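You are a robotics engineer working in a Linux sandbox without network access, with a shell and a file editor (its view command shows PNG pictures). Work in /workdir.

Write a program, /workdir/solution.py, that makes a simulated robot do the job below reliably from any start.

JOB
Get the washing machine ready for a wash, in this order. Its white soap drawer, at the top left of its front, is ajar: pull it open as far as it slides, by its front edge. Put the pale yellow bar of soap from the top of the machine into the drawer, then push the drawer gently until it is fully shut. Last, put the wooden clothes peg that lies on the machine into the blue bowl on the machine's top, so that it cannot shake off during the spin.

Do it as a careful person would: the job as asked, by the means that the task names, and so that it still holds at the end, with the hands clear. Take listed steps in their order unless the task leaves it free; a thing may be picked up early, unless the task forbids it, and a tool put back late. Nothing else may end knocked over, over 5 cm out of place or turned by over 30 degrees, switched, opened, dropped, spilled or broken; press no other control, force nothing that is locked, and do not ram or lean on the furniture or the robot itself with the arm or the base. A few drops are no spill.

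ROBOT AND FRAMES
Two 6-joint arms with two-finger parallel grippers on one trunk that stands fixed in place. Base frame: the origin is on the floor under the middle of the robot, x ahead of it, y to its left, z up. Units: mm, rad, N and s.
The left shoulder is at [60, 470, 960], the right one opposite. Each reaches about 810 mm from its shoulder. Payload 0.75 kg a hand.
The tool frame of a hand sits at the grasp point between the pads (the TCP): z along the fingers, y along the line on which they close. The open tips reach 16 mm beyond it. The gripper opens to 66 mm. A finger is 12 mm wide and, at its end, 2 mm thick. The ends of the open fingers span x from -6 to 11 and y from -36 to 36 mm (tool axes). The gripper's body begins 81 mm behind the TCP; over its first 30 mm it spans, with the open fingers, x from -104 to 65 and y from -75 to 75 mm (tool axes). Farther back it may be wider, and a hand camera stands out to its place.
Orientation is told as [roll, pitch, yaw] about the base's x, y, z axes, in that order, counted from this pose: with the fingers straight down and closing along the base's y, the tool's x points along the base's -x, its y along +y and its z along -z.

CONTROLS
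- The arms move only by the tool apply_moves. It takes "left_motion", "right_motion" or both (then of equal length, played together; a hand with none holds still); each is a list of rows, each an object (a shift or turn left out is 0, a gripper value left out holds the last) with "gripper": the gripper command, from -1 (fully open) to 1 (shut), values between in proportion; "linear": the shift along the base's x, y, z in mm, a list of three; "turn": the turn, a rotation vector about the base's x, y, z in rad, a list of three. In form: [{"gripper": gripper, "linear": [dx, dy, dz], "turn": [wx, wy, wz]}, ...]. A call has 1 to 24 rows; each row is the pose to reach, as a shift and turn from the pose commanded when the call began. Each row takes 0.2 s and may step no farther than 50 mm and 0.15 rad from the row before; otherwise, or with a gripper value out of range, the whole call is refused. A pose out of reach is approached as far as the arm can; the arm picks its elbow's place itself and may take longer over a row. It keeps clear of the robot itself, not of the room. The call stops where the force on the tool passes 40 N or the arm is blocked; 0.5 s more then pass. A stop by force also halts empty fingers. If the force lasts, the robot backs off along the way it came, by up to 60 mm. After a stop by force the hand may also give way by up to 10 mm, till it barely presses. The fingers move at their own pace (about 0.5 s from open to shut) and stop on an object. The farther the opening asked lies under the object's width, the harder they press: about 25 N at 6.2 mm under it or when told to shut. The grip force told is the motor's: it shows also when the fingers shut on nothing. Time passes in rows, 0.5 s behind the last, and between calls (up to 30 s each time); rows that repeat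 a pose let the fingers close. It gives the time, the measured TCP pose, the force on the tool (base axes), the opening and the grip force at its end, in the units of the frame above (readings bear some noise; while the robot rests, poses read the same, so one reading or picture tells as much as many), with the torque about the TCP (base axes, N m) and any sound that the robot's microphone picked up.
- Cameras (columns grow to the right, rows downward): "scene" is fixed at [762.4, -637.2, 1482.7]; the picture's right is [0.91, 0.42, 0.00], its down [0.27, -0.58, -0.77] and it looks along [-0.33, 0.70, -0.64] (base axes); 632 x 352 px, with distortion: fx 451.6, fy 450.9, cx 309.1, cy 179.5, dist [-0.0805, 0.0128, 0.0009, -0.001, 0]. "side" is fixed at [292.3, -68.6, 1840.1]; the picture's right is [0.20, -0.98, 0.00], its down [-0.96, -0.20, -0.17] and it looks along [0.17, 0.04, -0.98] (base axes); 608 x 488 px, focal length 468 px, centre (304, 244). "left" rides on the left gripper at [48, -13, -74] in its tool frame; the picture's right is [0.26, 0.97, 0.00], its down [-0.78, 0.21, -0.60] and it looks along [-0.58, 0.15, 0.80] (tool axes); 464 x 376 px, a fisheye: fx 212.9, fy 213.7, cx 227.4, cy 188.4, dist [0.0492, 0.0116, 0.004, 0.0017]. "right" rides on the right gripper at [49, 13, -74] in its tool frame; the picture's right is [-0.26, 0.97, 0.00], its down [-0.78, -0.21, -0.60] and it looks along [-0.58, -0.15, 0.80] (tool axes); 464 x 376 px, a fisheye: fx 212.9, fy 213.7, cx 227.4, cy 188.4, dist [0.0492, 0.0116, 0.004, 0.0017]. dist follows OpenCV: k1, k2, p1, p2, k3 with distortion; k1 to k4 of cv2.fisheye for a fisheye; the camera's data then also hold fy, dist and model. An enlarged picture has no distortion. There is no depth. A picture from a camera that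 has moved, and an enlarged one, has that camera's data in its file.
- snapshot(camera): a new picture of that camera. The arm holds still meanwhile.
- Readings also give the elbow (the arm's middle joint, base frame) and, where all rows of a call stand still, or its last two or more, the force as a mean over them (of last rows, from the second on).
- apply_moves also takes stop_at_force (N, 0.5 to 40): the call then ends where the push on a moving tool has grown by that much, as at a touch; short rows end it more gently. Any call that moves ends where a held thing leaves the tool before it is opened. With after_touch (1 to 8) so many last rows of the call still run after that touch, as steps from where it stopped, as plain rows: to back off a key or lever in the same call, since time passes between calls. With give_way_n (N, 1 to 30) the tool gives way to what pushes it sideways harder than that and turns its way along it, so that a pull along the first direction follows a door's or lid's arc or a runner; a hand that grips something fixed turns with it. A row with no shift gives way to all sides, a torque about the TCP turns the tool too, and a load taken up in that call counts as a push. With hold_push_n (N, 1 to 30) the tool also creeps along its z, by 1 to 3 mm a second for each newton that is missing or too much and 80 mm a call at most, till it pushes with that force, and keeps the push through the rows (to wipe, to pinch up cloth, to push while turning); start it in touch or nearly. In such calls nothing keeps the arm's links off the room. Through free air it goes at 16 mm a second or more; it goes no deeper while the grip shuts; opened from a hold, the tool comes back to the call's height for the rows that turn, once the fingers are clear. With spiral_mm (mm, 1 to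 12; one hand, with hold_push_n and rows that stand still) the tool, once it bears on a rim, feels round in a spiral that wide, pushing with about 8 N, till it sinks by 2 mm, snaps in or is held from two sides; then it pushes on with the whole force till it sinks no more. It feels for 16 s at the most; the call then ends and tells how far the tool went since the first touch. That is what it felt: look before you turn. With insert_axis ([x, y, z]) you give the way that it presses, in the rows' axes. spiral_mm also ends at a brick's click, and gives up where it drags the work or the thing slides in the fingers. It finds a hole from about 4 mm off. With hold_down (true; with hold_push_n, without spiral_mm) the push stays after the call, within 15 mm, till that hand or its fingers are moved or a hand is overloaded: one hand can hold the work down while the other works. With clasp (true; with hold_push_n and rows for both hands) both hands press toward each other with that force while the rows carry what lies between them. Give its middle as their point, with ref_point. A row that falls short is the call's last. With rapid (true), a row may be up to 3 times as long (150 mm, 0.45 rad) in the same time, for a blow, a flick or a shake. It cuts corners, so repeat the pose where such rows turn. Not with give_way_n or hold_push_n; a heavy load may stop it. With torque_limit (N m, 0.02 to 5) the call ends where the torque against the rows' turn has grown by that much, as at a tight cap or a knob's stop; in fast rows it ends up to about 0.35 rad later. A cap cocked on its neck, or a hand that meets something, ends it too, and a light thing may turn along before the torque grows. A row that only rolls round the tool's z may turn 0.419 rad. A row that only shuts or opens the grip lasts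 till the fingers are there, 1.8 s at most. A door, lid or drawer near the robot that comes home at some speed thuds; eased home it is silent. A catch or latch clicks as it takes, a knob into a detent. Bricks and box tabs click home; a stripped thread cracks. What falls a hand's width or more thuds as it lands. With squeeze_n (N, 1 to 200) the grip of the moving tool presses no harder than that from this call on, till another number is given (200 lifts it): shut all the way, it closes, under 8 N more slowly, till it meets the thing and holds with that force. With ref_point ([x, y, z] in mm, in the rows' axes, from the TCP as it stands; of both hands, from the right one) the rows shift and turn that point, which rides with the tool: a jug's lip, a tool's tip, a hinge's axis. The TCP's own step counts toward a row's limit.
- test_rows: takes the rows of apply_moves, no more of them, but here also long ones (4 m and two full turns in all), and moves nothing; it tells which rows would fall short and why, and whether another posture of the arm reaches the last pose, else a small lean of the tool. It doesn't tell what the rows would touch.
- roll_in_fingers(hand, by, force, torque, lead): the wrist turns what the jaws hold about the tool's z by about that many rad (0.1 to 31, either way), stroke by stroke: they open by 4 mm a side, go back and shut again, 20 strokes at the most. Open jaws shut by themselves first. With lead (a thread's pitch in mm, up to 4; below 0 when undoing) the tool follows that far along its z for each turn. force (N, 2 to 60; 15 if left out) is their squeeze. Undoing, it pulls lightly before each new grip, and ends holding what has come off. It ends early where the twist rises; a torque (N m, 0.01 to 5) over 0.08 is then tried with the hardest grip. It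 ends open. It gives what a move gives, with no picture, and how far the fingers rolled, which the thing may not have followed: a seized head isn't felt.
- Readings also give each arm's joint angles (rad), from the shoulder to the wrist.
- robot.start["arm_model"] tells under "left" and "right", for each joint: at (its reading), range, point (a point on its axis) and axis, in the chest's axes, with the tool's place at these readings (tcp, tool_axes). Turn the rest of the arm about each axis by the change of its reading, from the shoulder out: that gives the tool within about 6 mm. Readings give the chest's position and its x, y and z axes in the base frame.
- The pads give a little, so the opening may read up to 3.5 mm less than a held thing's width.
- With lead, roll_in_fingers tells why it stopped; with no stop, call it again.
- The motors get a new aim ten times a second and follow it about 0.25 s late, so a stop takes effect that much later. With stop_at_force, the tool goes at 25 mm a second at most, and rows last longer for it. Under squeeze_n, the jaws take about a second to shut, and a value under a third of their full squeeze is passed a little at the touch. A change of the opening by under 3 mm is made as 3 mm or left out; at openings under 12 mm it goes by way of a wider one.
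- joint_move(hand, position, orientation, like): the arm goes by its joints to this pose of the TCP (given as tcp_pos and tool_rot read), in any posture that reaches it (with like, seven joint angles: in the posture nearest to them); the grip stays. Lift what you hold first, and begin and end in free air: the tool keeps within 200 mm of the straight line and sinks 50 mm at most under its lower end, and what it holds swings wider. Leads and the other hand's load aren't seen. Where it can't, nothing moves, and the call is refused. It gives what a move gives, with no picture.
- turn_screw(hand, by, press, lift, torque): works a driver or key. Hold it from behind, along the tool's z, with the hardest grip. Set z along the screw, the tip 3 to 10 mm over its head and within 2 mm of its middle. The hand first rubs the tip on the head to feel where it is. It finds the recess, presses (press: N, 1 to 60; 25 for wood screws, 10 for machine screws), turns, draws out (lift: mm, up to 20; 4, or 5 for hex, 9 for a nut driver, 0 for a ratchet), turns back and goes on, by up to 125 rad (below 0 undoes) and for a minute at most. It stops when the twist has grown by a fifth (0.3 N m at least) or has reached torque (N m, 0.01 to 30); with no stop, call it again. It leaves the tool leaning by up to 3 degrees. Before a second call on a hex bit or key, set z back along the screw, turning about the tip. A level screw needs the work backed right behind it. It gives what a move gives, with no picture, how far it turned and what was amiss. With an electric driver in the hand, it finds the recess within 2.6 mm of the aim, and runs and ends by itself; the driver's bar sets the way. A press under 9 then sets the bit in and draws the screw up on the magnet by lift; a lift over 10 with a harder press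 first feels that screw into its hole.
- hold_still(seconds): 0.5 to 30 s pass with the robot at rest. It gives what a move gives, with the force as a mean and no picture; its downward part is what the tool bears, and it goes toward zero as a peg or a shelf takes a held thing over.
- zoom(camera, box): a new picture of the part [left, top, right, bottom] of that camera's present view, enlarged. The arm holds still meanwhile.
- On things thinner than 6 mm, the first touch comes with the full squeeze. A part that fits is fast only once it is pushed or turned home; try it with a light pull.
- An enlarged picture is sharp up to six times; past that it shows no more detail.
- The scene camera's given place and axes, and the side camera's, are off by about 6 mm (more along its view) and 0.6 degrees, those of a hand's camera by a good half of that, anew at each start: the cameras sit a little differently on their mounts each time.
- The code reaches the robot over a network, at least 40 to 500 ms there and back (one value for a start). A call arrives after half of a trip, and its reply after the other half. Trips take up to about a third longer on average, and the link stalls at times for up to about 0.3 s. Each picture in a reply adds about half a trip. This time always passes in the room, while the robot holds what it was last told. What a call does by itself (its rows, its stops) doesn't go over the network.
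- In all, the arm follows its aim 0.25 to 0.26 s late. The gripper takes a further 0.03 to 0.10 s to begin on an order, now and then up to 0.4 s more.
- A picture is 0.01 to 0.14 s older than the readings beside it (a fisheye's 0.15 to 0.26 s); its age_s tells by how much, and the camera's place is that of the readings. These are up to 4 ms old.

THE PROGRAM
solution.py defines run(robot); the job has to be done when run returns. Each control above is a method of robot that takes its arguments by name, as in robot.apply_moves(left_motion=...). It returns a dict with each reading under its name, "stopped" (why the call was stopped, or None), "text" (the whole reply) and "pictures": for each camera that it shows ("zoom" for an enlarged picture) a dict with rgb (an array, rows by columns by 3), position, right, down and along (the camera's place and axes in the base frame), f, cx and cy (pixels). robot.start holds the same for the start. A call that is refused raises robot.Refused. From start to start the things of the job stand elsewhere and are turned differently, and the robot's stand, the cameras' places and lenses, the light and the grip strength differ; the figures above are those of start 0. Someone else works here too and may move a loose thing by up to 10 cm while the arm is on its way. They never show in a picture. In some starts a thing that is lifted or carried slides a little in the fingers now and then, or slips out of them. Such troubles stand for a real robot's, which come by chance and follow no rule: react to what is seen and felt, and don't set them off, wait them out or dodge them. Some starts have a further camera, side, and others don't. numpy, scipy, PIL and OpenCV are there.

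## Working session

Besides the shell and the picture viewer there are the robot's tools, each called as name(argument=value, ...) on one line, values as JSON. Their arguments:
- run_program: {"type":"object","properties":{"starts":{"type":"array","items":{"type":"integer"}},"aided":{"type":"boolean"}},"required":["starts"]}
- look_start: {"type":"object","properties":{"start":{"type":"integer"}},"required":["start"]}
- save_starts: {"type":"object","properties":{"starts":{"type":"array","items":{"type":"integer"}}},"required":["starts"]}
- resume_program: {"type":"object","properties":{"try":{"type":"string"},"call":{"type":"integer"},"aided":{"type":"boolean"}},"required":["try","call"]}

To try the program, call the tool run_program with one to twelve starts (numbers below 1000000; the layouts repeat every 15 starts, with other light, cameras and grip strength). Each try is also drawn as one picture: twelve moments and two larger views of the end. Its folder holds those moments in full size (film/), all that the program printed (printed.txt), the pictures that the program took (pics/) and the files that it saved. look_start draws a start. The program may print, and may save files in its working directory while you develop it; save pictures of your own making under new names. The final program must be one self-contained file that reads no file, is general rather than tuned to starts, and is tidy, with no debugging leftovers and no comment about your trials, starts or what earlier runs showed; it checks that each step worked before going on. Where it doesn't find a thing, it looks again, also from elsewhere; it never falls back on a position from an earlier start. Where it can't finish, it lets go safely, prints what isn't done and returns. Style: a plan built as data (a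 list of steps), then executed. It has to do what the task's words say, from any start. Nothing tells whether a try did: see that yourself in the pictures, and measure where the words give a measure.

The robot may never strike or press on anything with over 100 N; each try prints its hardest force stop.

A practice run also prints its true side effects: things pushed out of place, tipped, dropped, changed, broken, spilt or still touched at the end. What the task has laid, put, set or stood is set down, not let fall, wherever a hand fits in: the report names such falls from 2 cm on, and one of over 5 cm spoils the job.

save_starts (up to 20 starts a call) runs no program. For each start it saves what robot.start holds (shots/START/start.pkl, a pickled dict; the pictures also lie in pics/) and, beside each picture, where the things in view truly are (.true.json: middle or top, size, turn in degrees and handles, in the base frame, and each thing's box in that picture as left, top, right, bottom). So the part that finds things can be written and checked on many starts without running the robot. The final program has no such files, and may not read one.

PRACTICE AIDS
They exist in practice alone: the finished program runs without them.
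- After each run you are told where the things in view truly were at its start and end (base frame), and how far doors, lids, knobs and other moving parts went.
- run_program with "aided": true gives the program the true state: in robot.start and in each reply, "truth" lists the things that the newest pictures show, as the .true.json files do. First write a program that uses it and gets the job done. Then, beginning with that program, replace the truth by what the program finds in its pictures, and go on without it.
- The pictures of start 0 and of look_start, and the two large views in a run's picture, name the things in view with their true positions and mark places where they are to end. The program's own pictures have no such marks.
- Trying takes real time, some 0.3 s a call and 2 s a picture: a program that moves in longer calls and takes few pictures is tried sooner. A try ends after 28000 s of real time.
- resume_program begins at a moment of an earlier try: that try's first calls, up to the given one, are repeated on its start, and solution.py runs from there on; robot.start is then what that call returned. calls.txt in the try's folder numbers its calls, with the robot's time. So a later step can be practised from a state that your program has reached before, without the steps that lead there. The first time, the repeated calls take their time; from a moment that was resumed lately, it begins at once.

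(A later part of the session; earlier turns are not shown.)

```bash
cd /workdir; cat src/a_head.py src/b_arm.py src/e_world.py
```

```text
"""Get a washing machine ready: open the soap drawer, put the soap in, shut it, put the peg in the bowl.

The steps are listed in PLAN, at the end of this file. Every position comes from the cameras: outlines of
the machine and the things are fitted to the pictures, which also corrects the arms' readings.

Work is planned in the machine's frame: its origin lies on the floor under the front left corner of
the top, x points into the machine, y to the left and z up. Poses are 4 x 4 matrices, lengths are mm.
"""
from collections import namedtuple
from copy import copy
from itertools import product

import cv2
import numpy as np
from scipy.ndimage import map_coordinates
from scipy.spatial.transform import Rotation

# ---------------------------------------------------------------- shapes

# Parts of the machine with the drawer shut; those that slide belong to the drawer.
Box = namedtuple("Box", "low high rounding slides")
TOP, WIDTH, DEPTH = 850.0, 595.0, 580.0
TRAVEL = 200.0
SLAB = Box((0, -WIDTH, 825), (DEPTH, 0, TOP), 4, False)
PANEL = Box((-2, -213, 727), (16.5, -2.5, 821), 4, True)
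LIP = Box((-27.5, -167.5, 740), (-1, -47.5, 762), 1, True)
TRAY = Box((16.5, -197.5, 735), (230, -24, 812), 0, True)
BODY = Box((16, 1 - WIDTH, 10), (DEPTH, -1, 825), 3, False)
FASCIA = Box((0, 1 - WIDTH, 727), (20, -215, 822), 0, False)
DIAL = Box((-15, -320, 750), (5, -265, 802), 0, False)
PORTHOLE = Box((-40, -520, 200), (16, -75, 660), 0, False)
TRAY_FLOOR = 739.0
SOAP_BAY = (-110.3, -26.3)
SOAP = (70.0, 50.0, 35.0)
PEG = (72.0, 13.0, 10.0)
BOWL_RADIUS, BOWL_HEIGHT = 70.0, 53.0
IRON_HEIGHT = 155.0

# Straight edges of a finger in the tool frame, y counted from its tip: start, end, outward direction.
FINGER_EDGES = (((-2.8, 0.4, 11.5), (-22.6, 5.8, -45), (-1, 0, 0)),
                ((1.5, 0, 16), (5.7, 0, 16), (0, 0, 1)),
                ((9.5, 4.4, 11), (17, 18.9, -25), (1, 0.3, 0)))
TIP = np.array([3.6, 0, 16])
WIDEST = 66.0


class Trouble(Exception):
    """A step cannot go on as planned."""


# ---------------------------------------------------------------- poses

def pose(rotation=np.eye(3), position=(0, 0, 0)):
    rotation, position = np.asarray(rotation, float), np.asarray(position, float)
    out = np.zeros(np.broadcast_shapes(rotation.shape[:-2], position.shape[:-1]) + (4, 4))
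    out[..., :3, :3], out[..., :3, 3], out[..., 3, 3] = rotation, position, 1
    return out


def shift(x=0, y=0, z=0):
    return pose(position=np.stack(np.broadcast_arrays(x, y, z), -1))


def spin(axis, angle):
    """Turn(s) about the axis "x", "y" or "z"."""
    i, j = {"x": (1, 2), "y": (2, 0), "z": (0, 1)}[axis]
    out = np.tile(np.eye(4), np.shape(angle) + (1, 1))
    out[..., i, i] = out[..., j, j] = np.cos(angle)
    out[..., j, i], out[..., i, j] = np.sin(angle), -np.sin(angle)
    return out


def twist(vector):
    """The pose made of a shift and a rotation vector."""
    return pose(Rotation.from_rotvec(vector[3:6]).as_matrix(), vector[:3])


def inverse(frame):
    back = frame[..., :3, :3].swapaxes(-1, -2)
    return pose(back, -(back @ frame[..., :3, 3:])[..., 0])


def carry(frame, points):
    """Points given in a frame, as seen from outside it."""
    return np.atleast_2d(points) @ frame[..., :3, :3].swapaxes(-1, -2) + frame[..., None, :3, 3]


def turn_between(start, end):
    return Rotation.from_matrix(end[:3, :3] @ start[:3, :3].T).as_rotvec()


def length(vectors):
    return np.sqrt(np.einsum("...i,...i", vectors, vectors))


def unit(vectors):
    return vectors / (length(vectors)[..., None] + 1e-9)


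def combinations(*values):
    """One flat array for each argument, together covering all their combinations."""
    return [grid.ravel() for grid in np.meshgrid(*values, indexing="ij")]


def corners(low, high):
    return np.array(list(product(*zip(low, high))), float)


DOWN = pose(np.diag([-1.0, 1.0, -1.0]))


# ---------------------------------------------------------------- arms

HANDS = ("left", "right")
SHOULDERS = {"left": np.array([60, 470, 960.0]), "right": np.array([60, -470, 960.0])}
UPPER_ARM, FOREARM, HAND = (60, 0, 300), 300, 200
LONGEST = 597.0
TABLE = ((-230, -600, 770), (172, 600, 835))


def links(hand, joints):
    """Base-frame poses of the elbow, the wrist and the tool."""
    q = np.moveaxis(joints, -1, 0)
    elbow = shift(*SHOULDERS[hand]) @ spin("z", q[0]) @ spin("y", q[1]) @ shift(*UPPER_ARM)
    wrist = elbow @ spin("y", q[2]) @ shift(z=FOREARM)
    return elbow, wrist, wrist @ spin("z", q[3]) @ spin("y", q[4]) @ spin("z", q[5]) @ shift(z=HAND)


def forward(hand, joints):
    return links(hand, joints)[2]


def solve(hand, tool, longest=LONGEST):
    """Joint angles for tool poses (the nearest, where out of reach) and the wrist's distance from the shoulder."""
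    wrist = tool[..., :3, 3] - HAND * tool[..., :3, 2] - SHOULDERS[hand]
    upper, offset = length(UPPER_ARM), np.arctan2(UPPER_ARM[0], UPPER_ARM[2])
    span = np.clip(length(wrist), 50, longest)
    bend = np.arccos((span ** 2 - upper ** 2 - FOREARM ** 2) / (2 * upper * FOREARM))
    heading = np.arctan2(wrist[..., 1], wrist[..., 0])
    pitch = (np.arctan2(length(wrist[..., :2]), wrist[..., 2])
             - np.arctan2(FOREARM * np.sin(bend), upper + FOREARM * np.cos(bend)))
    rest = spin("y", -pitch - bend) @ spin("z", -heading) @ tool
    joints = [heading, pitch - offset, bend + offset, np.arctan2(rest[..., 1, 2], rest[..., 0, 2]),
              np.arccos(np.clip(rest[..., 2, 2], -1, 1)), np.arctan2(rest[..., 2, 1], -rest[..., 2, 0])]
    return np.stack(joints, -1), length(wrist)


def play(hand, joints):
    """How far the joints rest from their command after turning forth and after turning back."""
    out = (length((links(hand, joints)[1][:3, 3] - SHOULDERS[hand])[:2]) - 450) / 100
    return (np.array([-2.7, 7 + 1.9 * out, -4.5, -2, -0.5, -3]) / 1000,
            np.array([2.7, 46.5 + 8 * out, 12, 2, 8, 3]) / 1000)


class Arm:
    """Drives one arm along joint paths, taking up the play of its joints."""

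    def __init__(self, robot, hand):
        self.robot, self.hand = robot, hand
        self.read(robot.start)
        self.settle()
        self.clicked = False

    def settle(self):
        """Go on from where the arm stands."""
        self.aim = self.joints
        self.command = self.joints - np.mean(play(self.hand, self.joints), 0)

    def read(self, reply):
        turn = Rotation.from_euler("xyz", reply[self.hand + "_tool_rot"]).as_matrix()
        self.joints = solve(self.hand, pose(turn, reply[self.hand + "_tcp_pos"]) @ DOWN, 605)[0]
        self.opening = reply[self.hand + "_opening"]

    def send(self, rows):
        reply = self.robot.apply_moves(**{self.hand + "_motion": rows})
        self.read(reply)
        self.clicked |= "click" in str(reply.get("heard"))
        return reply["stopped"]

    def grip(self, opening):
        self.send([{"gripper": float(np.clip(1 - 2 * opening / WIDEST, -1, 1))}] * 2)

    def commands_for(self, path):
        """Joint commands, one a row, under which the joints follow the path."""
        commands = [self.command]
        for joints in path:
            forth, back = play(self.hand, joints)
            wanted = joints - np.where(joints > self.aim, forth, back)
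            needless = (abs(joints - self.aim) < 0.002) & (abs(wanted - commands[-1]) > 0.004)
            wanted, self.aim = np.where(needless, commands[-1], wanted), np.where(needless, self.aim, joints)
            before, after = forward(self.hand, np.array([commands[-1], wanted]))
            rows = int(max(length(after[:3, 3] - before[:3, 3]) / 42, length(turn_between(before, after)) / 0.13)) + 1
            commands += list(np.linspace(commands[-1], wanted, rows + 1)[1:])
        return commands[1:] + commands[-1:]

    def follow(self, path, touching=False):
        """Run along a path; returns why the robot stopped, or None."""
        commands = self.commands_for(path)
        for first in range(0, len(commands), 24):
            part = np.array(commands[first:first + 24])
            start = forward(self.hand, self.command)
            stopped = self.send([{"linear": (row - start)[:3, 3].tolist(), "turn": turn_between(start, row).tolist()}
                                 for row in forward(self.hand, part)])
            self.command = part[-1]
            if stopped:
                self.settle()
                return stopped
        if not touching:
            self.command = self.command + 0.8 * (self.joints - self.aim)
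            self.aim = self.joints
        return None


# ---------------------------------------------------------------- what is known

class World:
    """Where the machine, the drawer, the things and the hands are, kept up to date from pictures.

    One Kalman filter holds the machine's x, y, z and yaw and, for each arm, the offsets of its six
    joint readings and a shift of its tool.
    """

    PART = {"left": slice(4, 13), "right": slice(13, 22)}
    ARM_SPREAD = (0.012, 0.01, 0.01, 0.04, 0.03, 0.03, 3, 3, 3)
    ARM_DRIFT = np.array([0.002, 0.002, 0.002, 0.012, 0.008, 0.012, 1.5, 1.5, 1.5])

    def __init__(self, arms, pictures):
        self.arms = arms
        self.given_mount = {hand: inverse(forward(hand, arms[hand].joints)) @ picture_pose(pictures[hand])
                            for hand in HANDS}
        self.mount = dict(self.given_mount)
        self.finger_pictures = {hand: [] for hand in HANDS}
        self.things, self.iron = {}, None
        self.assume(0, 0, 0)

    def assume(self, x, y, yaw):
        """Start afresh from a guess of the machine's place."""
        self.state = np.r_[x, y, 0, yaw, np.zeros(18)]
        self.covariance = np.diag(np.square([25, 25, 1.5, 0.06, *self.ARM_SPREAD * 2]))
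        self.last_joints = {hand: self.arms[hand].joints for hand in HANDS}
        self.fixed_cameras = {}
        self.drawer = TRAVEL / 5

    @property
    def machine(self):
        return shift(*self.state[:3]) @ spin("z", self.state[3])

    def tool(self, hand, joints=None):
        """True pose of the tool at these joint readings, by default the present ones."""
        errors = self.state[self.PART[hand]]
        joints = self.arms[hand].joints if joints is None else joints
        return inverse(self.machine) @ shift(*errors[6:]) @ forward(hand, joints + errors[:6])

    def joints_for(self, hand, tool):
        """Joint readings at which the tool truly has this pose, and the wrist's distance from the shoulder."""
        errors = self.state[self.PART[hand]]
        joints, span = solve(hand, shift(*-errors[6:]) @ self.machine @ tool)
        return joints - errors[:6], span

    def view(self, camera, picture):
        """A view with its camera where it is expected and the arms masked out."""
        view = View(picture, self.fixed_cameras.get(camera, inverse(self.machine) @ picture_pose(picture)))
        if camera in HANDS:
            view.frame = self.tool(camera) @ self.mount[camera]
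            for piece in finger_slices(self.arms[camera].opening):
                view.blind |= view.cover(carry(self.tool(camera), piece), 4)
        for hand in set(HANDS) - {camera}:
            chain = [SHOULDERS[hand]] + [frame[:3, 3] for frame in links(hand, self.arms[hand].joints)]
            balls = np.vstack([np.linspace(a, b, 8) for a, b in zip(chain, chain[1:])])
            view.hide_balls(carry(inverse(self.machine), balls), [50] * 16 + [50, 60, 100, 100, 90, 60, 45, 40])
        return view

    def calibrate_mount(self, hand, picture):
        """Refine the place of a hand's camera from all its pictures of the open fingers."""
        pictures = self.finger_pictures[hand]
        if self.arms[hand].opening > WIDEST - 0.6 and len(pictures) < 8:
            pictures.append(picture["rgb"][..., 0].astype(np.float32))
            red = cv2.GaussianBlur(np.mean(pictures, 0), (0, 0), 0.8)
            mount = shift(*mount_error(View(picture, self.given_mount[hand]), red)) @ self.given_mount[hand]
            shifts = np.arange(len(self.state))[self.PART[hand]][6:]
            self.covariance[shifts, shifts] += length(mount[:3, 3] - self.mount[hand][:3, 3]) ** 2
            self.mount[hand] = mount

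    def sensitivity(self, camera, point):
        """How a point riding with the camera shifts and turns in the machine's frame as the state changes."""
        slopes = np.zeros((6, len(self.state)))
        back = self.machine[:3, :3].T
        slopes[:3, :3], slopes[:, 3] = -back, (point[1], -point[0], 0, 0, 0, -1)
        if camera in HANDS:
            tool = self.tool(camera)
            nudged = self.tool(camera, self.arms[camera].joints + 1e-4 * np.eye(6))
            columns = [np.r_[carry(other @ inverse(tool), point)[0] - point, turn_between(tool, other)]
                       for other in nudged]
            slopes[:, self.PART[camera]] = np.c_[np.transpose(columns) / 1e-4, np.r_[back, np.zeros((3, 3))]]
        return slopes

    def past_things(self, view):
        """The view with the bowl and the iron masked out, as they may hide the top's edges."""
        view = copy(view)
        if "bowl" in self.things:
            rim = self.things["bowl"].frame[:3, 3] + ring(BOWL_RADIUS, BOWL_HEIGHT / 2, 12)
            view.blind = view.blind | view.cover(np.vstack([rim, rim - (0, 0, BOWL_HEIGHT / 2)]), 3)
        if self.iron is not None:
            view.blind = view.blind | view.cover(corners((*self.iron[0], TOP), (*self.iron[1], TOP + IRON_HEIGHT / 2)))
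        return view

    def register(self, camera, view, drawer_spread=1.0, drawers=()):
        """Fit the view to the machine's edges and learn from it; returns the fit, or None if it is poor."""
        in_hand = camera in HANDS
        if in_hand:
            joints, part = self.arms[camera].joints, self.PART[camera]
            moved = min(length(joints - self.last_joints[camera]), 1.5)
            self.covariance[part, part] += np.diag(self.ARM_DRIFT ** 2) * (0.05 + moved)
            self.last_joints[camera] = joints
        point = self.tool(camera)[:3, 3] if in_hand else view.eye
        slopes = self.sensitivity(camera, point)
        noise = np.square([0.5] * 3 + [0.004] * 3 if in_hand else [6] * 3 + [0.011] * 3)
        expected = slopes @ self.covariance @ slopes.T + np.diag(noise)
        if camera in self.fixed_cameras:
            expected = np.diag(np.square([1] * 3 + [0.001] * 3))
        covariance = np.diag([0] * 6 + [drawer_spread ** 2]) + np.pad(expected, (0, 1))
        image, open_view = view.colours().min(0), self.past_things(view)
        reaches = (36, 26, 18, 12, 8, 5, 3, 3) if in_hand else (16, 12, 8, 5, 3, 3)
        fits = [(align(open_view, image, lambda eye, slide, start=start: machine_outline(eye, start + slide), np.eye(4),
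                       shift(*point), covariance, reaches, 0.06), start) for start in (self.drawer, *drawers)]
        fit, start = max(fits, key=lambda pair: (3 * pair[0].found - 2).sum())
        error = -fit.change[:6]
        needed = min(2 + 0.5 * len(fit.found), 25 + 0.3 * len(fit.found))
        if fit.found.sum() < max(needed, 6) or error @ np.linalg.solve(expected, error) > 40:
            view.doubt = np.sqrt(expected[2, 2])
            return None
        view.doubt = np.sqrt(fit.covariance[2, 2])
        if camera not in self.fixed_cameras:
            gain = self.covariance @ slopes.T @ np.linalg.inv(expected)
            self.state += gain @ error
            self.covariance -= gain @ (expected - fit.covariance[:6, :6]) @ gain.T
        if in_hand:
            view.frame = self.tool(camera) @ self.mount[camera]
        else:
            view.frame = self.fixed_cameras.setdefault(camera, inverse(fit.frame) @ view.frame)
        if shows_drawer(fit):
            self.drawer = float(np.clip(start + fit.change[6], 0, TRAVEL))
        return fit

    def locate_machine(self, pictures):
        """Settle on the guess of the machine's place whose edges fit the pictures best; returns the views that fit."""
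        def trial(guess):
            self.assume(*guess)
            pairs = []
            for camera in cameras:
                view = self.view(camera, pictures[camera])
                pairs.append((view, self.register(camera, view, 8)))
            return [(view, fit) for view, fit in pairs if fit]

        def merit(guess):
            return sum((2 * fit.found - 1) @ (1 + 2 * fit.slides) for _, fit in trial(guess))

        cameras = sorted(pictures, key=lambda camera: (camera in HANDS, camera != "side"))
        self.assume(0, 0, 0)
        guesses = guess_machine([self.view(camera, pictures[camera]) for camera in cameras])
        pairs = trial(max(guesses, key=merit))
        return [view for view, _ in pairs] if len(pairs) > 1 and any(shows_drawer(fit) for _, fit in pairs) else []

    def spot(self, views, name, supports=(ON_TOP,), sizes=None):
        """Look for a thing and note the sighting that the views agree on best, of those the sharpest."""
        sightings = [(*find_thing(view, name, size, supports), view) for view in views for size in sizes or SIZES[name]]
        sightings = [sighting for sighting in sightings if sighting[1] and not self.at_iron(sighting[0].frame)]

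        def backing(sighting):
            thing, _, view = sighting
            agreed = sum(quality for other, quality, _ in sightings
                         if other.size == thing.size and length((other.frame - thing.frame)[:3, 3]) < 22)
            return agreed + 0.4 * (thing.size == SOAP) + 0.05 * view.focal[0] / length(thing.frame[:3, 3] - view.eye)

        if sightings:
            thing = max(sightings, key=backing)[0]
            self.things[name] = thing._replace(frame=level(thing.frame)) if thing.frame[2, 2] > 0.995 else thing
        return bool(sightings)

    def at_iron(self, frame):
        if self.iron is None:
            return False
        (front, right), (_, left) = self.iron
        return frame[0, 3] > front - 20 and right - 20 < frame[1, 3] < left + 20

    def spot_iron(self, views):
        extents = np.array([extent for extent in map(find_iron, views) if extent is not None])
        if len(extents):
            self.iron = np.array([extents[:, 0].min(0), extents[:, 1].max(0)])


def shows_drawer(fit):
    return fit is not None and fit.slides.sum() >= 12 and fit.found[fit.slides].mean() > 0.6


def level(frame):
    return shift(*frame[:3, 3]) @ spin("z", np.arctan2(frame[1, 0], frame[0, 0]))
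```

```bash
cd /workdir; cat src/f_plan.py src/g_move.py
```

```text
# ---------------------------------------------------------------- planning

UP = np.array([0, 0, 1.0])
HAND_BOXES = (((-30, -75, -115), (30, 75, -81)), ((-110, -25, -150), (-30, 25, -84)),
              ((25, -33, -105), (68, 33, -66)), ((-35, -35, -230), (35, 35, -115)))
FURNITURE = (((0, -WIDTH, 0), (DEPTH, 0, TOP)), (DIAL.low, DIAL.high),
             ((-30, -1300, 0), (600, -625, 875)), ((50, -1300, 0), (600, -690, 1100)))
DRAWER_PARTS = (Box((-2, -213, 727), (16.5, -2.5, 821), 0, True), LIP,
                Box((16.5, SOAP_BAY[1], 735), (230, -10, 812), 0, True),
                Box((16.5, -197.5, 735), (230, SOAP_BAY[0], 812), 0, True))
JOINT_LIMITS = np.array([(-3, -1.2, 0.2, -1.4, 0.3, -2.9), (3, 1.75, 2.6, 1.4, 2.1, 2.9)])
RELAY_COST = 1.5
SWEEP = 45  # how far a thing is pushed that cannot be gripped where it lies

# opening, release: of the fingers as they approach and let go; gap: under their tips;
# roll, skew: the most that they may be off square; offsets: from the thing's middle, where they may take it.
Handling = namedtuple("Handling", "opening release gap roll skew offsets")
HANDLING = {"soap": Handling(WIDEST, WIDEST, 9, 0.36, 0.16, (-9, 0, 9)),
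            "peg": Handling(46, 22, 0, 0.2, 0.4, (-25, -13, 0, 13, 25))}


def hand_pose(x, y, z, yaw=0, lean=0, roll=0):
    """The tool with its fingertips at a point. It points down, then by lean along its yaw and by roll to the left."""
    return shift(x, y, z) @ spin("z", yaw) @ spin("y", -lean) @ spin("x", roll) @ DOWN @ shift(*-TIP)


def edge_points(low, high, spacing):
    grid = np.stack(combinations(*(np.linspace(a, b, 2 + int((b - a) / spacing)) for a, b in zip(low, high))), 1)
    return grid[((grid == low) | (grid == high)).sum(1) > 1]


def thing_points(thing):
    """Points on a thing's edges."""
    half = np.divide(thing.size, 2) - 0.5 * CHAMFER[thing.name]
    return edge_points(-half, half, 20)


def hand_points(opening, rough=False):
    """Points on a hand's edges, in the tool frame."""
    fingers = np.unique(np.vstack([piece[:4] if rough else piece for piece in finger_slices(opening)]), axis=0)
    return np.vstack([fingers] + [edge_points(*box, 55 if rough else 25) for box in HAND_BOXES])


def box_distance(points, low, high):
    excess = np.maximum(low - points, points - high)
    return length(np.maximum(excess, 0)) + np.minimum(excess.max(-1), 0)


def bowl_floor(radius):
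    """Height of the bowl's inside at this distance from its middle."""
    return TOP + 49 - np.sqrt(np.maximum(42 ** 2 - np.maximum(radius - 22, 0) ** 2, 0))


def bowl_distance(points, bowl):
    radius, height = length(points[..., :2] - bowl.frame[:2, 3]), points[..., 2]
    outside = length(np.maximum(np.stack([radius - BOWL_RADIUS, height - TOP - BOWL_HEIGHT], -1), 0))
    hollow = 42 - np.hypot(np.maximum(radius - 22, 0), np.maximum(TOP + 49 - height, 0))
    return np.where(hollow > 0, np.hypot(hollow, outside), np.where(outside > 0, outside, -3))


def gaps(world, points, ignore):
    """How far points are from the nearest obstacle; ignore names things, the "drawer" or the "furniture"."""
    boxes = [(inverse(world.machine), *TABLE)]
    if "furniture" not in ignore:
        boxes += [(np.eye(4), *box) for box in FURNITURE]
    if "drawer" not in ignore:
        boxes += [(np.eye(4), *slid(part, world.drawer)) for part in DRAWER_PARTS]
    if world.iron is not None:
        boxes += [(np.eye(4), (*world.iron[0] + inset, TOP), (*world.iron[1] - inset, TOP + height))
                  for inset, height in ((0, IRON_HEIGHT / 2), (25, IRON_HEIGHT))]
    things = [thing for name, thing in world.things.items() if name not in ignore]
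    boxes += [(thing.frame, -np.divide(thing.size, 2) - 4, np.divide(thing.size, 2) + 4)
              for thing in things if thing.name != "bowl"]
    flat = points.reshape(-1, 3)
    nearest, axes = np.full(len(flat), 40.0), flat.T.copy()
    for frame, low, high in boxes:
        hull = carry(frame, corners(low, high))[..., None]
        near = np.flatnonzero(((axes > hull.min(0) - 40) & (axes < hull.max(0) + 40)).all(0))
        nearest[near] = np.minimum(nearest[near], box_distance(carry(inverse(frame), flat[near]), low, high))
    for bowl in (thing for thing in things if thing.name == "bowl"):
        room = bowl_distance(flat, bowl)
        nearest = np.min([nearest, room, 2 * room - 8], 0)
    return nearest.reshape(points.shape[:-1])


def crowding(world, tools, points, ignore=(), spare=0):
    """Cost of tool poses for coming near obstacles; points far from the fingertips need more room."""
    lever = length(points - TIP)
    behind_tips = np.maximum(lever - abs(points[:, 1]) * (points[:, 2] > -20), 0)
    wanted = np.minimum(0.2 * behind_tips, 12 + 0.06 * lever) + spare
    room = gaps(world, carry(tools, points), ignore)
    return (np.maximum(wanted - room, 0).max(-1) / 6) ** 2 + 3 * np.maximum(-1 - room.min(-1), 0)


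def strain(world, hand, tools):
    """Cost of tool poses, and of the way up from them, for stretching the arm; infinite where it cannot take them."""
    joints, span = world.joints_for(hand, tools)
    possible = ((joints > JOINT_LIMITS[0]) & (joints < JOINT_LIMITS[1])).all(-1) & (span < LONGEST - 2)
    wrist = tools[..., 2, 3] - HAND * tools[..., 2, 2] - SHOULDERS[hand][2]
    span = span + 40 * np.maximum(wrist + 20, 0) / span
    cost = (np.maximum(span - 560, 0) / 25) ** 2 + (np.maximum(span - 580, 0) / 8) ** 2 + 0.02 * joints[..., 5] ** 2
    return np.where(possible, cost, np.inf)


def cheapest(costs, surcharge, limit=14.0):
    """Index and total cost of the best choice; surcharge(indices) is worked out only for promising ones."""
    order = np.argsort(costs)
    best, first, size = None, 0, 8
    while first < len(order) and costs[order[first]] < limit:
        chosen = order[first:first + size]
        chosen = chosen[costs[chosen] < limit]
        totals = costs[chosen] + surcharge(chosen)
        if totals.min() < limit:
            best, limit = chosen[totals.argmin()], totals.min()
        first, size = first + size, min(2 * size, 128)
    return best, np.inf if best is None else limit


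def best_sequence(world, sequences, costs, opening, ignore):
    """The hand and the sequence of tool poses that suit best."""
    points = hand_points(opening)
    totals = np.concatenate([costs + strain(world, hand, sequences).max(1) for hand in HANDS])
    best, _ = cheapest(totals, lambda chosen: crowding(
        world, sequences[chosen % len(costs)], points, ignore).max(1), 30)
    if best is None:
        raise Trouble("no hand has the room and reach for it")
    return HANDS[best // len(costs)], sequences[best % len(costs)]


def plan_pull(world):
    """Poses that put one finger behind the drawer's front and pull it out: look, above, in, upright, end."""
    side, y, lean, tilt = combinations((-1, 1), (-46, -68, -90, -133, -176), (-0.3, -0.15, 0, 0.15, 0.3), (0.3, 0.4))
    back = PANEL.high[0] - world.drawer
    x, z = back + 10.5 - 22 * np.cos(tilt), 804 - 22 * np.sin(tilt)
    sequences = np.stack([hand_pose(*place, side * np.pi / 2, lean, -side * angle) for place, angle in (
        ((x - 15, y, z + 95), tilt), ((x, y, z + 42), tilt), ((x, y, z), tilt),
        ((back - 32, y, 803), 0.05), ((PANEL.low[0] + 9 - TRAVEL, y, 803), 0.05))], 1)
    costs = 4 * lean ** 2 + 3 * (tilt - 0.3) + 0.3 * (y != -68)
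    return best_sequence(world, sequences, costs, 44, ("drawer", "furniture"))


def plan_push(world):
    """Poses that push the drawer's front with the shut fingers: above, before it, nearly home, home."""
    y, yaw, first, last = combinations((-50, -107, -165), np.linspace(-0.9, 0.9, 7), (0.15, 0.35, 0.55), (0.55, 0.7))
    front = PANEL.low[0] - 4
    first = last + (first - last) * min(world.drawer / 120, 1)
    sequences = np.stack([hand_pose(front - away, y, z, yaw, lean) for away, z, lean in (
        (world.drawer + 18, 890, first), (world.drawer + 18, 803, first), (15, 803, last), (0, 803, last))], 1)
    costs = 0.5 * yaw ** 2 + 0.1 * (y != -107) + abs(last - first)
    return best_sequence(world, sequences, costs, 0, ("drawer",))


def grips(thing):
    """Tool poses in the frame of a thing that lies on a level place, and their costs."""
    handling = HANDLING[thing.name]
    rolls = np.linspace(-1, 1, 5 if thing.name == "soap" else 3)
    lean, roll, offset = combinations(np.linspace(-1.05, 1.05, 15), rolls, handling.offsets)
    tools = hand_pose(offset, 0, 0, 0, lean, roll * handling.roll)
    lowest = carry(tools, np.vstack(finger_slices(handling.opening)))[..., 2].min(1)
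    gap = max(handling.gap, thing.size[2] - 26) * (1 - 0.5 * abs(roll))
    costs = 0.5 * lean ** 2 + 2 * roll ** 2 + (offset / 0.33 / thing.size[0]) ** 2
    return shift(z=gap - lowest - thing.size[2] / 2) @ tools, costs


def soap_rests(world, soap, hand):
    """Poses of the soap on the floor of its bay, and their costs."""
    x, side, tilt, roll = combinations((-110, -92), (-1, 1), np.linspace(-0.5, 0.5, 11), (-0.15, 0, 0.15))
    frames = shift(x, np.mean(SOAP_BAY)) @ spin("z", side * np.pi / 2) @ spin("y", tilt) @ spin("x", roll)
    lowest = carry(frames, vertices(soap))[..., 2].min(1)
    return shift(z=TRAY_FLOOR - lowest) @ frames, (tilt / 0.25) ** 2 + 20 * roll ** 2


def peg_rests(world, peg, hand):
    """Poses of the peg on the bowl's inside or, if need be, just above it, and their costs."""
    middle = world.things["bowl"].frame[:2, 3]
    away = middle - carry(inverse(world.machine), SHOULDERS[hand])[0, :2]
    x, flip, yaw, tilt, lift = combinations(np.arange(-28, 25, 4), (0, np.pi), (-0.8, -0.3, 0, 0.3, 0.8),
                                            np.linspace(-0.96, 0.96, 33), (0, 4, 9))
    frames = shift(x) @ spin("z", flip + yaw) @ spin("y", tilt)
    points = carry(frames, vertices(peg))
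    radius = length(points[..., :2])
    height = (bowl_floor(radius) - points[..., 2]).max(1) + lift
    drop = height - TOP - 15  # by which its middle sinks when it is let go
    costs = (drop / 20) ** 2 + 0.8 * np.clip(drop - 15, 0, 9) + 0.15 * lift
    frames = shift(*middle, height) @ spin("z", np.arctan2(away[1], away[0])) @ frames
    keep = (drop < 35) & (radius.max(1) < 56)
    return frames[keep], costs[keep]


GOALS = {"soap": soap_rests, "peg": peg_rests}


def relay_rests(world, thing):
    """Free poses on the top, from where the thing can be taken anew; the second half are the first turned round."""
    x, y = combinations((45, 70, 100, 135), -np.arange(45, 400, 30))
    middles = np.stack([x, y, np.full(x.shape, TOP + 10)], 1)
    room = gaps(world, middles[:, None] + ring(45, 0, 12), (thing.name, "furniture"))
    bowl = length(middles[:, :2] - world.things["bowl"].frame[:2, 3])
    yaw, place = combinations(np.radians(np.arange(0, 360, 22.5)), np.flatnonzero((room.min(1) > 12) & (bowl > 130)))
    return shift(x[place], y[place], TOP + thing.size[2] / 2) @ spin("z", yaw)


class Transfer:
    """Chooses how to take a thing and where to put it: at its goal, or on the top for a better grip."""

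    def __init__(self, world, name, relay_cost):
        self.world, self.name = world, name
        thing = world.things[name]
        self.grips, self.grip_costs = grips(thing)
        self.holding = hand_points(thing.size[1] + 8)
        self.relays = relay_rests(world, thing)
        self.relay_costs = np.full(len(self.relays), np.inf)
        self.onward = {}
        for hand in HANDS:
            goals = GOALS[name](world, thing, hand)
            self.onward[hand] = np.array([self.best_of(hand, grip, *goals)[1] for grip in self.grips])
        if len(self.relays):
            tools = self.relays[:, None] @ self.grips
            there = {hand: strain(world, hand, tools) for hand in HANDS}
            fair, points = np.minimum(*there.values()) < 4, hand_points(HANDLING[name].opening, rough=True)
            crowded = np.full(fair.shape, np.inf)
            crowded[fair] = np.concatenate([crowding(world, part, points, (name,))
                                            for part in np.array_split(tools[fair], 40)])
            there = {hand: there[hand] + crowded for hand in HANDS}
            near_edge = 0.02 * np.maximum(75 - abs(self.relays[:, :2, 3]), 0).sum(1)
            for _ in range(2):
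                costs = np.min([(there[hand] + self.grip_costs + self.onward[hand]).min(1) for hand in HANDS], 0)
                self.relay_costs = relay_cost + near_edge + np.minimum(costs, np.roll(costs, len(costs) // 2))
                for hand in HANDS:
                    self.onward[hand] = np.minimum(self.onward[hand], (there[hand] + self.relay_costs[:, None]).min(0))

    def give_up(self):
        """From now on, prefer any free place on the top to the goal."""
        self.relay_costs = np.full(len(self.relays), -10.0)

    def best_of(self, hand, grip, rests, costs):
        tools = rests @ grip
        best, cost = cheapest(costs + strain(self.world, hand, tools),
                              lambda chosen: crowding(self.world, tools[chosen], self.holding, (self.name,)))
        return None if best is None else rests[best], cost

    def best_rest(self, hand, grip, near=None):
        """Where to put the thing as it is held, if need be close to a pose, and whether that is its goal."""
        goals = GOALS[self.name](self.world, self.world.things[self.name], hand)
        choices = []
        for rests, costs in (goals, (self.relays, self.relay_costs)):
            if near is not None:
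                change = rests - near
                costs = costs + (length(change[:, :3, 3]) / 50) ** 2 + 2 * length(change[:, :3, 0]) ** 2
            choices.append(self.best_of(hand, grip, rests, costs))
        final = choices[0][1] <= choices[1][1]
        if choices[not final][0] is None:
            raise Trouble(f"the {self.name} cannot be put anywhere as it is held")
        return choices[not final][0], final

    def best_pick(self):
        """The hand, the turn about the thing's upright axis and the grip with which to take it, or None."""
        world, handling = self.world, HANDLING[self.name]
        flip, skew, grip = combinations((0, np.pi), np.linspace(-1, 1, 5), range(len(self.grips)))
        tips = shift(x=carry(self.grips, TIP)[grip, 0, 0])
        turns = spin("z", flip) @ tips @ spin("z", skew * handling.skew) @ inverse(tips)
        tools = world.things[self.name].frame @ turns @ self.grips[grip]
        costs = np.concatenate([(self.grip_costs + self.onward[hand])[grip] + strain(world, hand, tools)
                                + 0.8 * skew ** 2 for hand in HANDS])
        approach, points = shift(z=np.array([0, -25, -60])), hand_points(handling.opening)
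        best, _ = cheapest(costs, lambda chosen: crowding(
            world, tools[chosen % len(tools), None] @ approach, points, (self.name,)).max(1), 25)
        if best is None:
            return None
        return HANDS[best // len(tools)], turns[best % len(tools)], self.grips[grip[best % len(tools)]]

    def best_sweep(self):
        """The hand and the poses that push the thing toward a free place: behind, beside it, over the end."""
        thing, bowl = self.world.things[self.name], self.world.things["bowl"].frame[:3, 3]
        middle, half = thing.frame[:3, 3], np.divide(thing.size[:2], 2)
        places = np.unique(self.relays[np.isfinite(self.relay_costs), :3, 3], axis=0)
        if not len(places) or abs(middle[2] - places[0, 2]) > 8:
            raise Trouble(f"no hand can take the {self.name} where it lies")
        heading, offset, yaw, lean, roll = combinations(
            np.radians(np.arange(0, 360, 45)), (-0.7, 0, 0.7), np.linspace(-1.8, 1.5, 12), np.linspace(0.1, 1.1, 6), (-0.4, 0, 0.4))
        way, aim = np.stack([np.cos(heading), np.sin(heading)], 1), np.outer(offset, (half[0], 0))
        run_up = ((half + 14 + np.sign(way) * aim) / (abs(way) + 1e-9)).min(1, keepdims=True)
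        x, y = (middle[:2] + (aim - run_up * way) @ thing.frame[:2, :2].T).T
        beside = hand_pose(x, y, TOP + 5 * np.sin(lean), yaw, lean, roll)
        turning, way = abs(offset * way[:, 1]), np.c_[way @ thing.frame[:2, :2].T, 0 * x]
        moved = middle + SWEEP * (1 - 0.7 * turning[:, None]) * way
        nearer_bowl = min(length(middle - bowl), 120) - length(moved - bowl)
        off_edge = 35 - np.minimum(moved[:, 0], -moved[:, 1])
        costs = length(moved[:, None] - places).min(1) / 15 + 2 * np.maximum(np.maximum(nearer_bowl, off_edge), 0)
        over_end = shift(*((SWEEP + 14) * way + (thing.size[2] + 12) * UP).T) @ beside
        sequences = np.stack([beside @ shift(z=-60), shift(z=25) @ beside, beside, over_end], 1)
        return best_sequence(self.world, sequences, costs - costs.min() + lean ** 2 + 3 * roll ** 2, 0, ())


# ---------------------------------------------------------------- moving and looking

FREE, CARRY, NEAR, CREEP = 28, 16, 8, 3  # mm a row


def perch(hand, x=300, y=350, z=1150):
    """A base-frame pose out of the way, from where the hand's camera overlooks the space ahead."""
    side = 1 if hand == "left" else -1
    return hand_pose(x, side * y, z, -side * np.arctan2(y + 20, 700 - x), 0.6)


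class Worker:
    """Moves the hands through the world and takes pictures of it."""

    def __init__(self, robot):
        self.robot = robot
        self.arms = {hand: Arm(robot, hand) for hand in HANDS}
        self.world = World(self.arms, robot.start["pictures"])
        self.cameras = list(robot.start["pictures"])
        self.hand = None  # the one at work; the other stays parked
        self.held = None  # the thing in it, with its frame given in the tool frame

    @property
    def tool(self):
        return self.world.tool(self.hand)

    def path(self, hand, start, target, speed):
        """Joint path on which the tool goes straight and turns as the joints would, easing in and out."""
        ends = np.array([start, self.world.joints_for(hand, target)[0]])
        places = forward(hand, ends)[:, :3, 3]
        rows = max(length(places[1] - places[0]), 250 * abs(ends[1] - ends[0]).max()) / speed
        pace = np.ones(int(rows) + 2)
        pace[[0, -1]] = 0.5
        share = (np.cumsum(pace) / pace.sum())[:, None]
        tools = forward(hand, ends[0] + share * (ends[1] - ends[0]))
        tools[:, :3, 3] = places[0] + share * (places[1] - places[0])
        return solve(hand, tools)[0]

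    def route(self, stops, speed):
        path = [self.arms[self.hand].aim]
        for stop in stops:
            leg = self.path(self.hand, path[-1], stop, speed)
            if abs(leg[-1] - path[-1]).max() > 0.003 or (stop is stops[-1] and len(path) == 1):
                path += list(leg)
        return np.array(path[1:])

    def holds(self, thing):
        return -6 < self.arms[self.hand].opening - thing.size[1] < 8

    def run(self, path, touching=False):
        """Follow a path; joint friction alone can stop a stretched arm, so it goes on while it makes headway."""
        arm, stops = self.arms[self.hand], 0
        while True:
            before = self.tool[:3, 3]
            stopped = arm.follow(path, touching)
            if self.held and not self.holds(self.held):
                name, self.held = self.held.name, None
                raise Trouble(f"the {name} slipped out of the fingers")
            if touching or not stopped:
                return arm.follow(path[-1:]) if stops else stopped
            stops += 1
            if stops > 4 or (stops > 1 and length(self.tool[:3, 3] - before) < 2):
                raise Trouble(f"the {self.hand} arm was stopped by force")
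            nearest = length(forward(self.hand, path)[:, :3, 3] - forward(self.hand, arm.joints)[:3, 3]).argmin()
            path = path[min(nearest + 1, len(path) - 1):]

    def glide(self, target, speed, touching=False):
        return self.run(self.route([target], speed), touching)

    def miss(self, target):
        """From the tool to the target, or to as near to it as the arm reaches."""
        return self.world.tool(self.hand, self.world.joints_for(self.hand, target)[0])[:3, 3] - self.tool[:3, 3]

    def descend(self, target, way=-UP, slack=7, press=0):
        """Get in line with a pose and go in to it in short stages; a touch is in order within the slack."""
        for _ in range(3):
            distance = (target - self.tool)[:3, 3] @ way
            aside = length(self.miss(shift(*-distance * way) @ target))
            if aside < 2.5 and length(turn_between(self.tool, target)) < 0.04:
                break
            self.glide(shift(*(3 - distance) * way) @ target, NEAR)
        distance = (target - self.tool)[:3, 3] @ way
        for left in np.linspace(distance, 0, int(abs(distance) / 22) + 2)[1:]:
            stage = shift(*-left * way) @ target
            pressing = left == 0 and press > 0
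            stopped = self.glide(shift(z=-press * pressing) @ stage, NEAR * (0.6 if pressing else 1), touching=pressing)
            if stopped or self.miss(stage) @ way > 7:
                if self.miss(target) @ way > slack:
                    raise Trouble(f"the {self.hand} hand met something on its way in")
                return

    def rise(self, height):
        self.glide(shift(z=height) @ self.tool, NEAR * 1.5)

    def over(self, tool, height):
        """The pose so much higher, drawn in where it would stretch the arm further."""
        poses = shift(z=np.array([0, height])) @ tool
        low, high = self.world.joints_for(self.hand, poses)[1]
        inward = unit((carry(inverse(self.world.machine), SHOULDERS[self.hand])[0] - tool[:3, 3]) * (1, 1, 0))
        return shift(*max(high - max(low - 5, 565), 0) * inward) @ poses[1]

    def travel(self, target, via=()):
        """Go to a pose by the lowest way that keeps clear of everything; with a load, gain height on the way."""
        points, ignore, speed = hand_points(self.arms[self.hand].opening), (), FREE
        starts = [self.tool]
        if self.held:
            points = np.vstack([points, carry(self.held.frame, thing_points(self.held))])
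            ignore, speed = (self.held.name,), CARRY
            line = self.world.tool(self.hand, self.route([(*via, target)[0]], NEAR))
            starts = [line[int(share * len(line))] for share in (0.8, 0.6, 0.4, 0.2)] + starts
        best = np.inf, None
        for height, start in product((0, 900, 925, 950, 980, 1020, 1060, 1110), starts):
            stops = [shift(z=max(height - stop[2, 3], 0)) @ stop for stop in (start, *via, target)]
            path = self.route(stops + [target], speed)
            costs = crowding(self.world, self.world.tool(self.hand, path), points, ignore, spare=12)
            cost = max(costs.max() - max(costs[0], costs[-1]), 0) + 0.05 * costs.sum() + 0.0002 * height
            if cost < best[0] - 0.1:
                best = cost, path
        self.run(best[1])

    def use(self, hand):
        """Park the hand at work, unless it is this one, and work with this one."""
        if self.hand not in (None, hand):
            self.travel(inverse(self.world.machine) @ perch(self.hand))
        self.hand = hand

    def set_fingers(self, opening):
        if abs(self.arms[self.hand].opening - opening) > 1:
            self.arms[self.hand].grip(opening)

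    def picture(self, camera):
        picture = self.robot.snapshot(camera=camera)["pictures"][camera]
        if camera in HANDS:
            self.world.calibrate_mount(camera, picture)
        return picture

    def look(self, camera, drawer_spread=1.0, drawers=()):
        """A new view, fitted to the machine, and that fit; a held thing is measured in it and masked."""
        view = self.world.view(camera, self.picture(camera))
        if self.held and camera == self.hand:
            if self.held.name == "soap":
                self.measure_held(view)
            view.blind |= view.cover(carry(self.tool @ self.held.frame, vertices(self.held)), 8)
        return view, self.world.register(camera, view, drawer_spread, drawers)

    def measure_held(self, view):
        """Find how the held thing sits between the fingertips, about which it may swing."""
        tool, tint = self.tool, tints(view)["lit soap"]
        pivot, spread = tool @ shift(*TIP), (5, 1.5, 5, 0.1, 0.15, 0.08)
        frames = pivot @ spin("y", np.array([0, -0.25, 0.25])) @ shift(*-TIP) @ self.held.frame
        fits = [fit_thing(view, tint, self.held._replace(frame=frame), pivot, spread, 10) for frame in frames]
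        thing, quality = max(fits, key=lambda fit: fit[1])
        if quality > 0.6:
            self.held = thing._replace(frame=inverse(tool) @ thing.frame)
```

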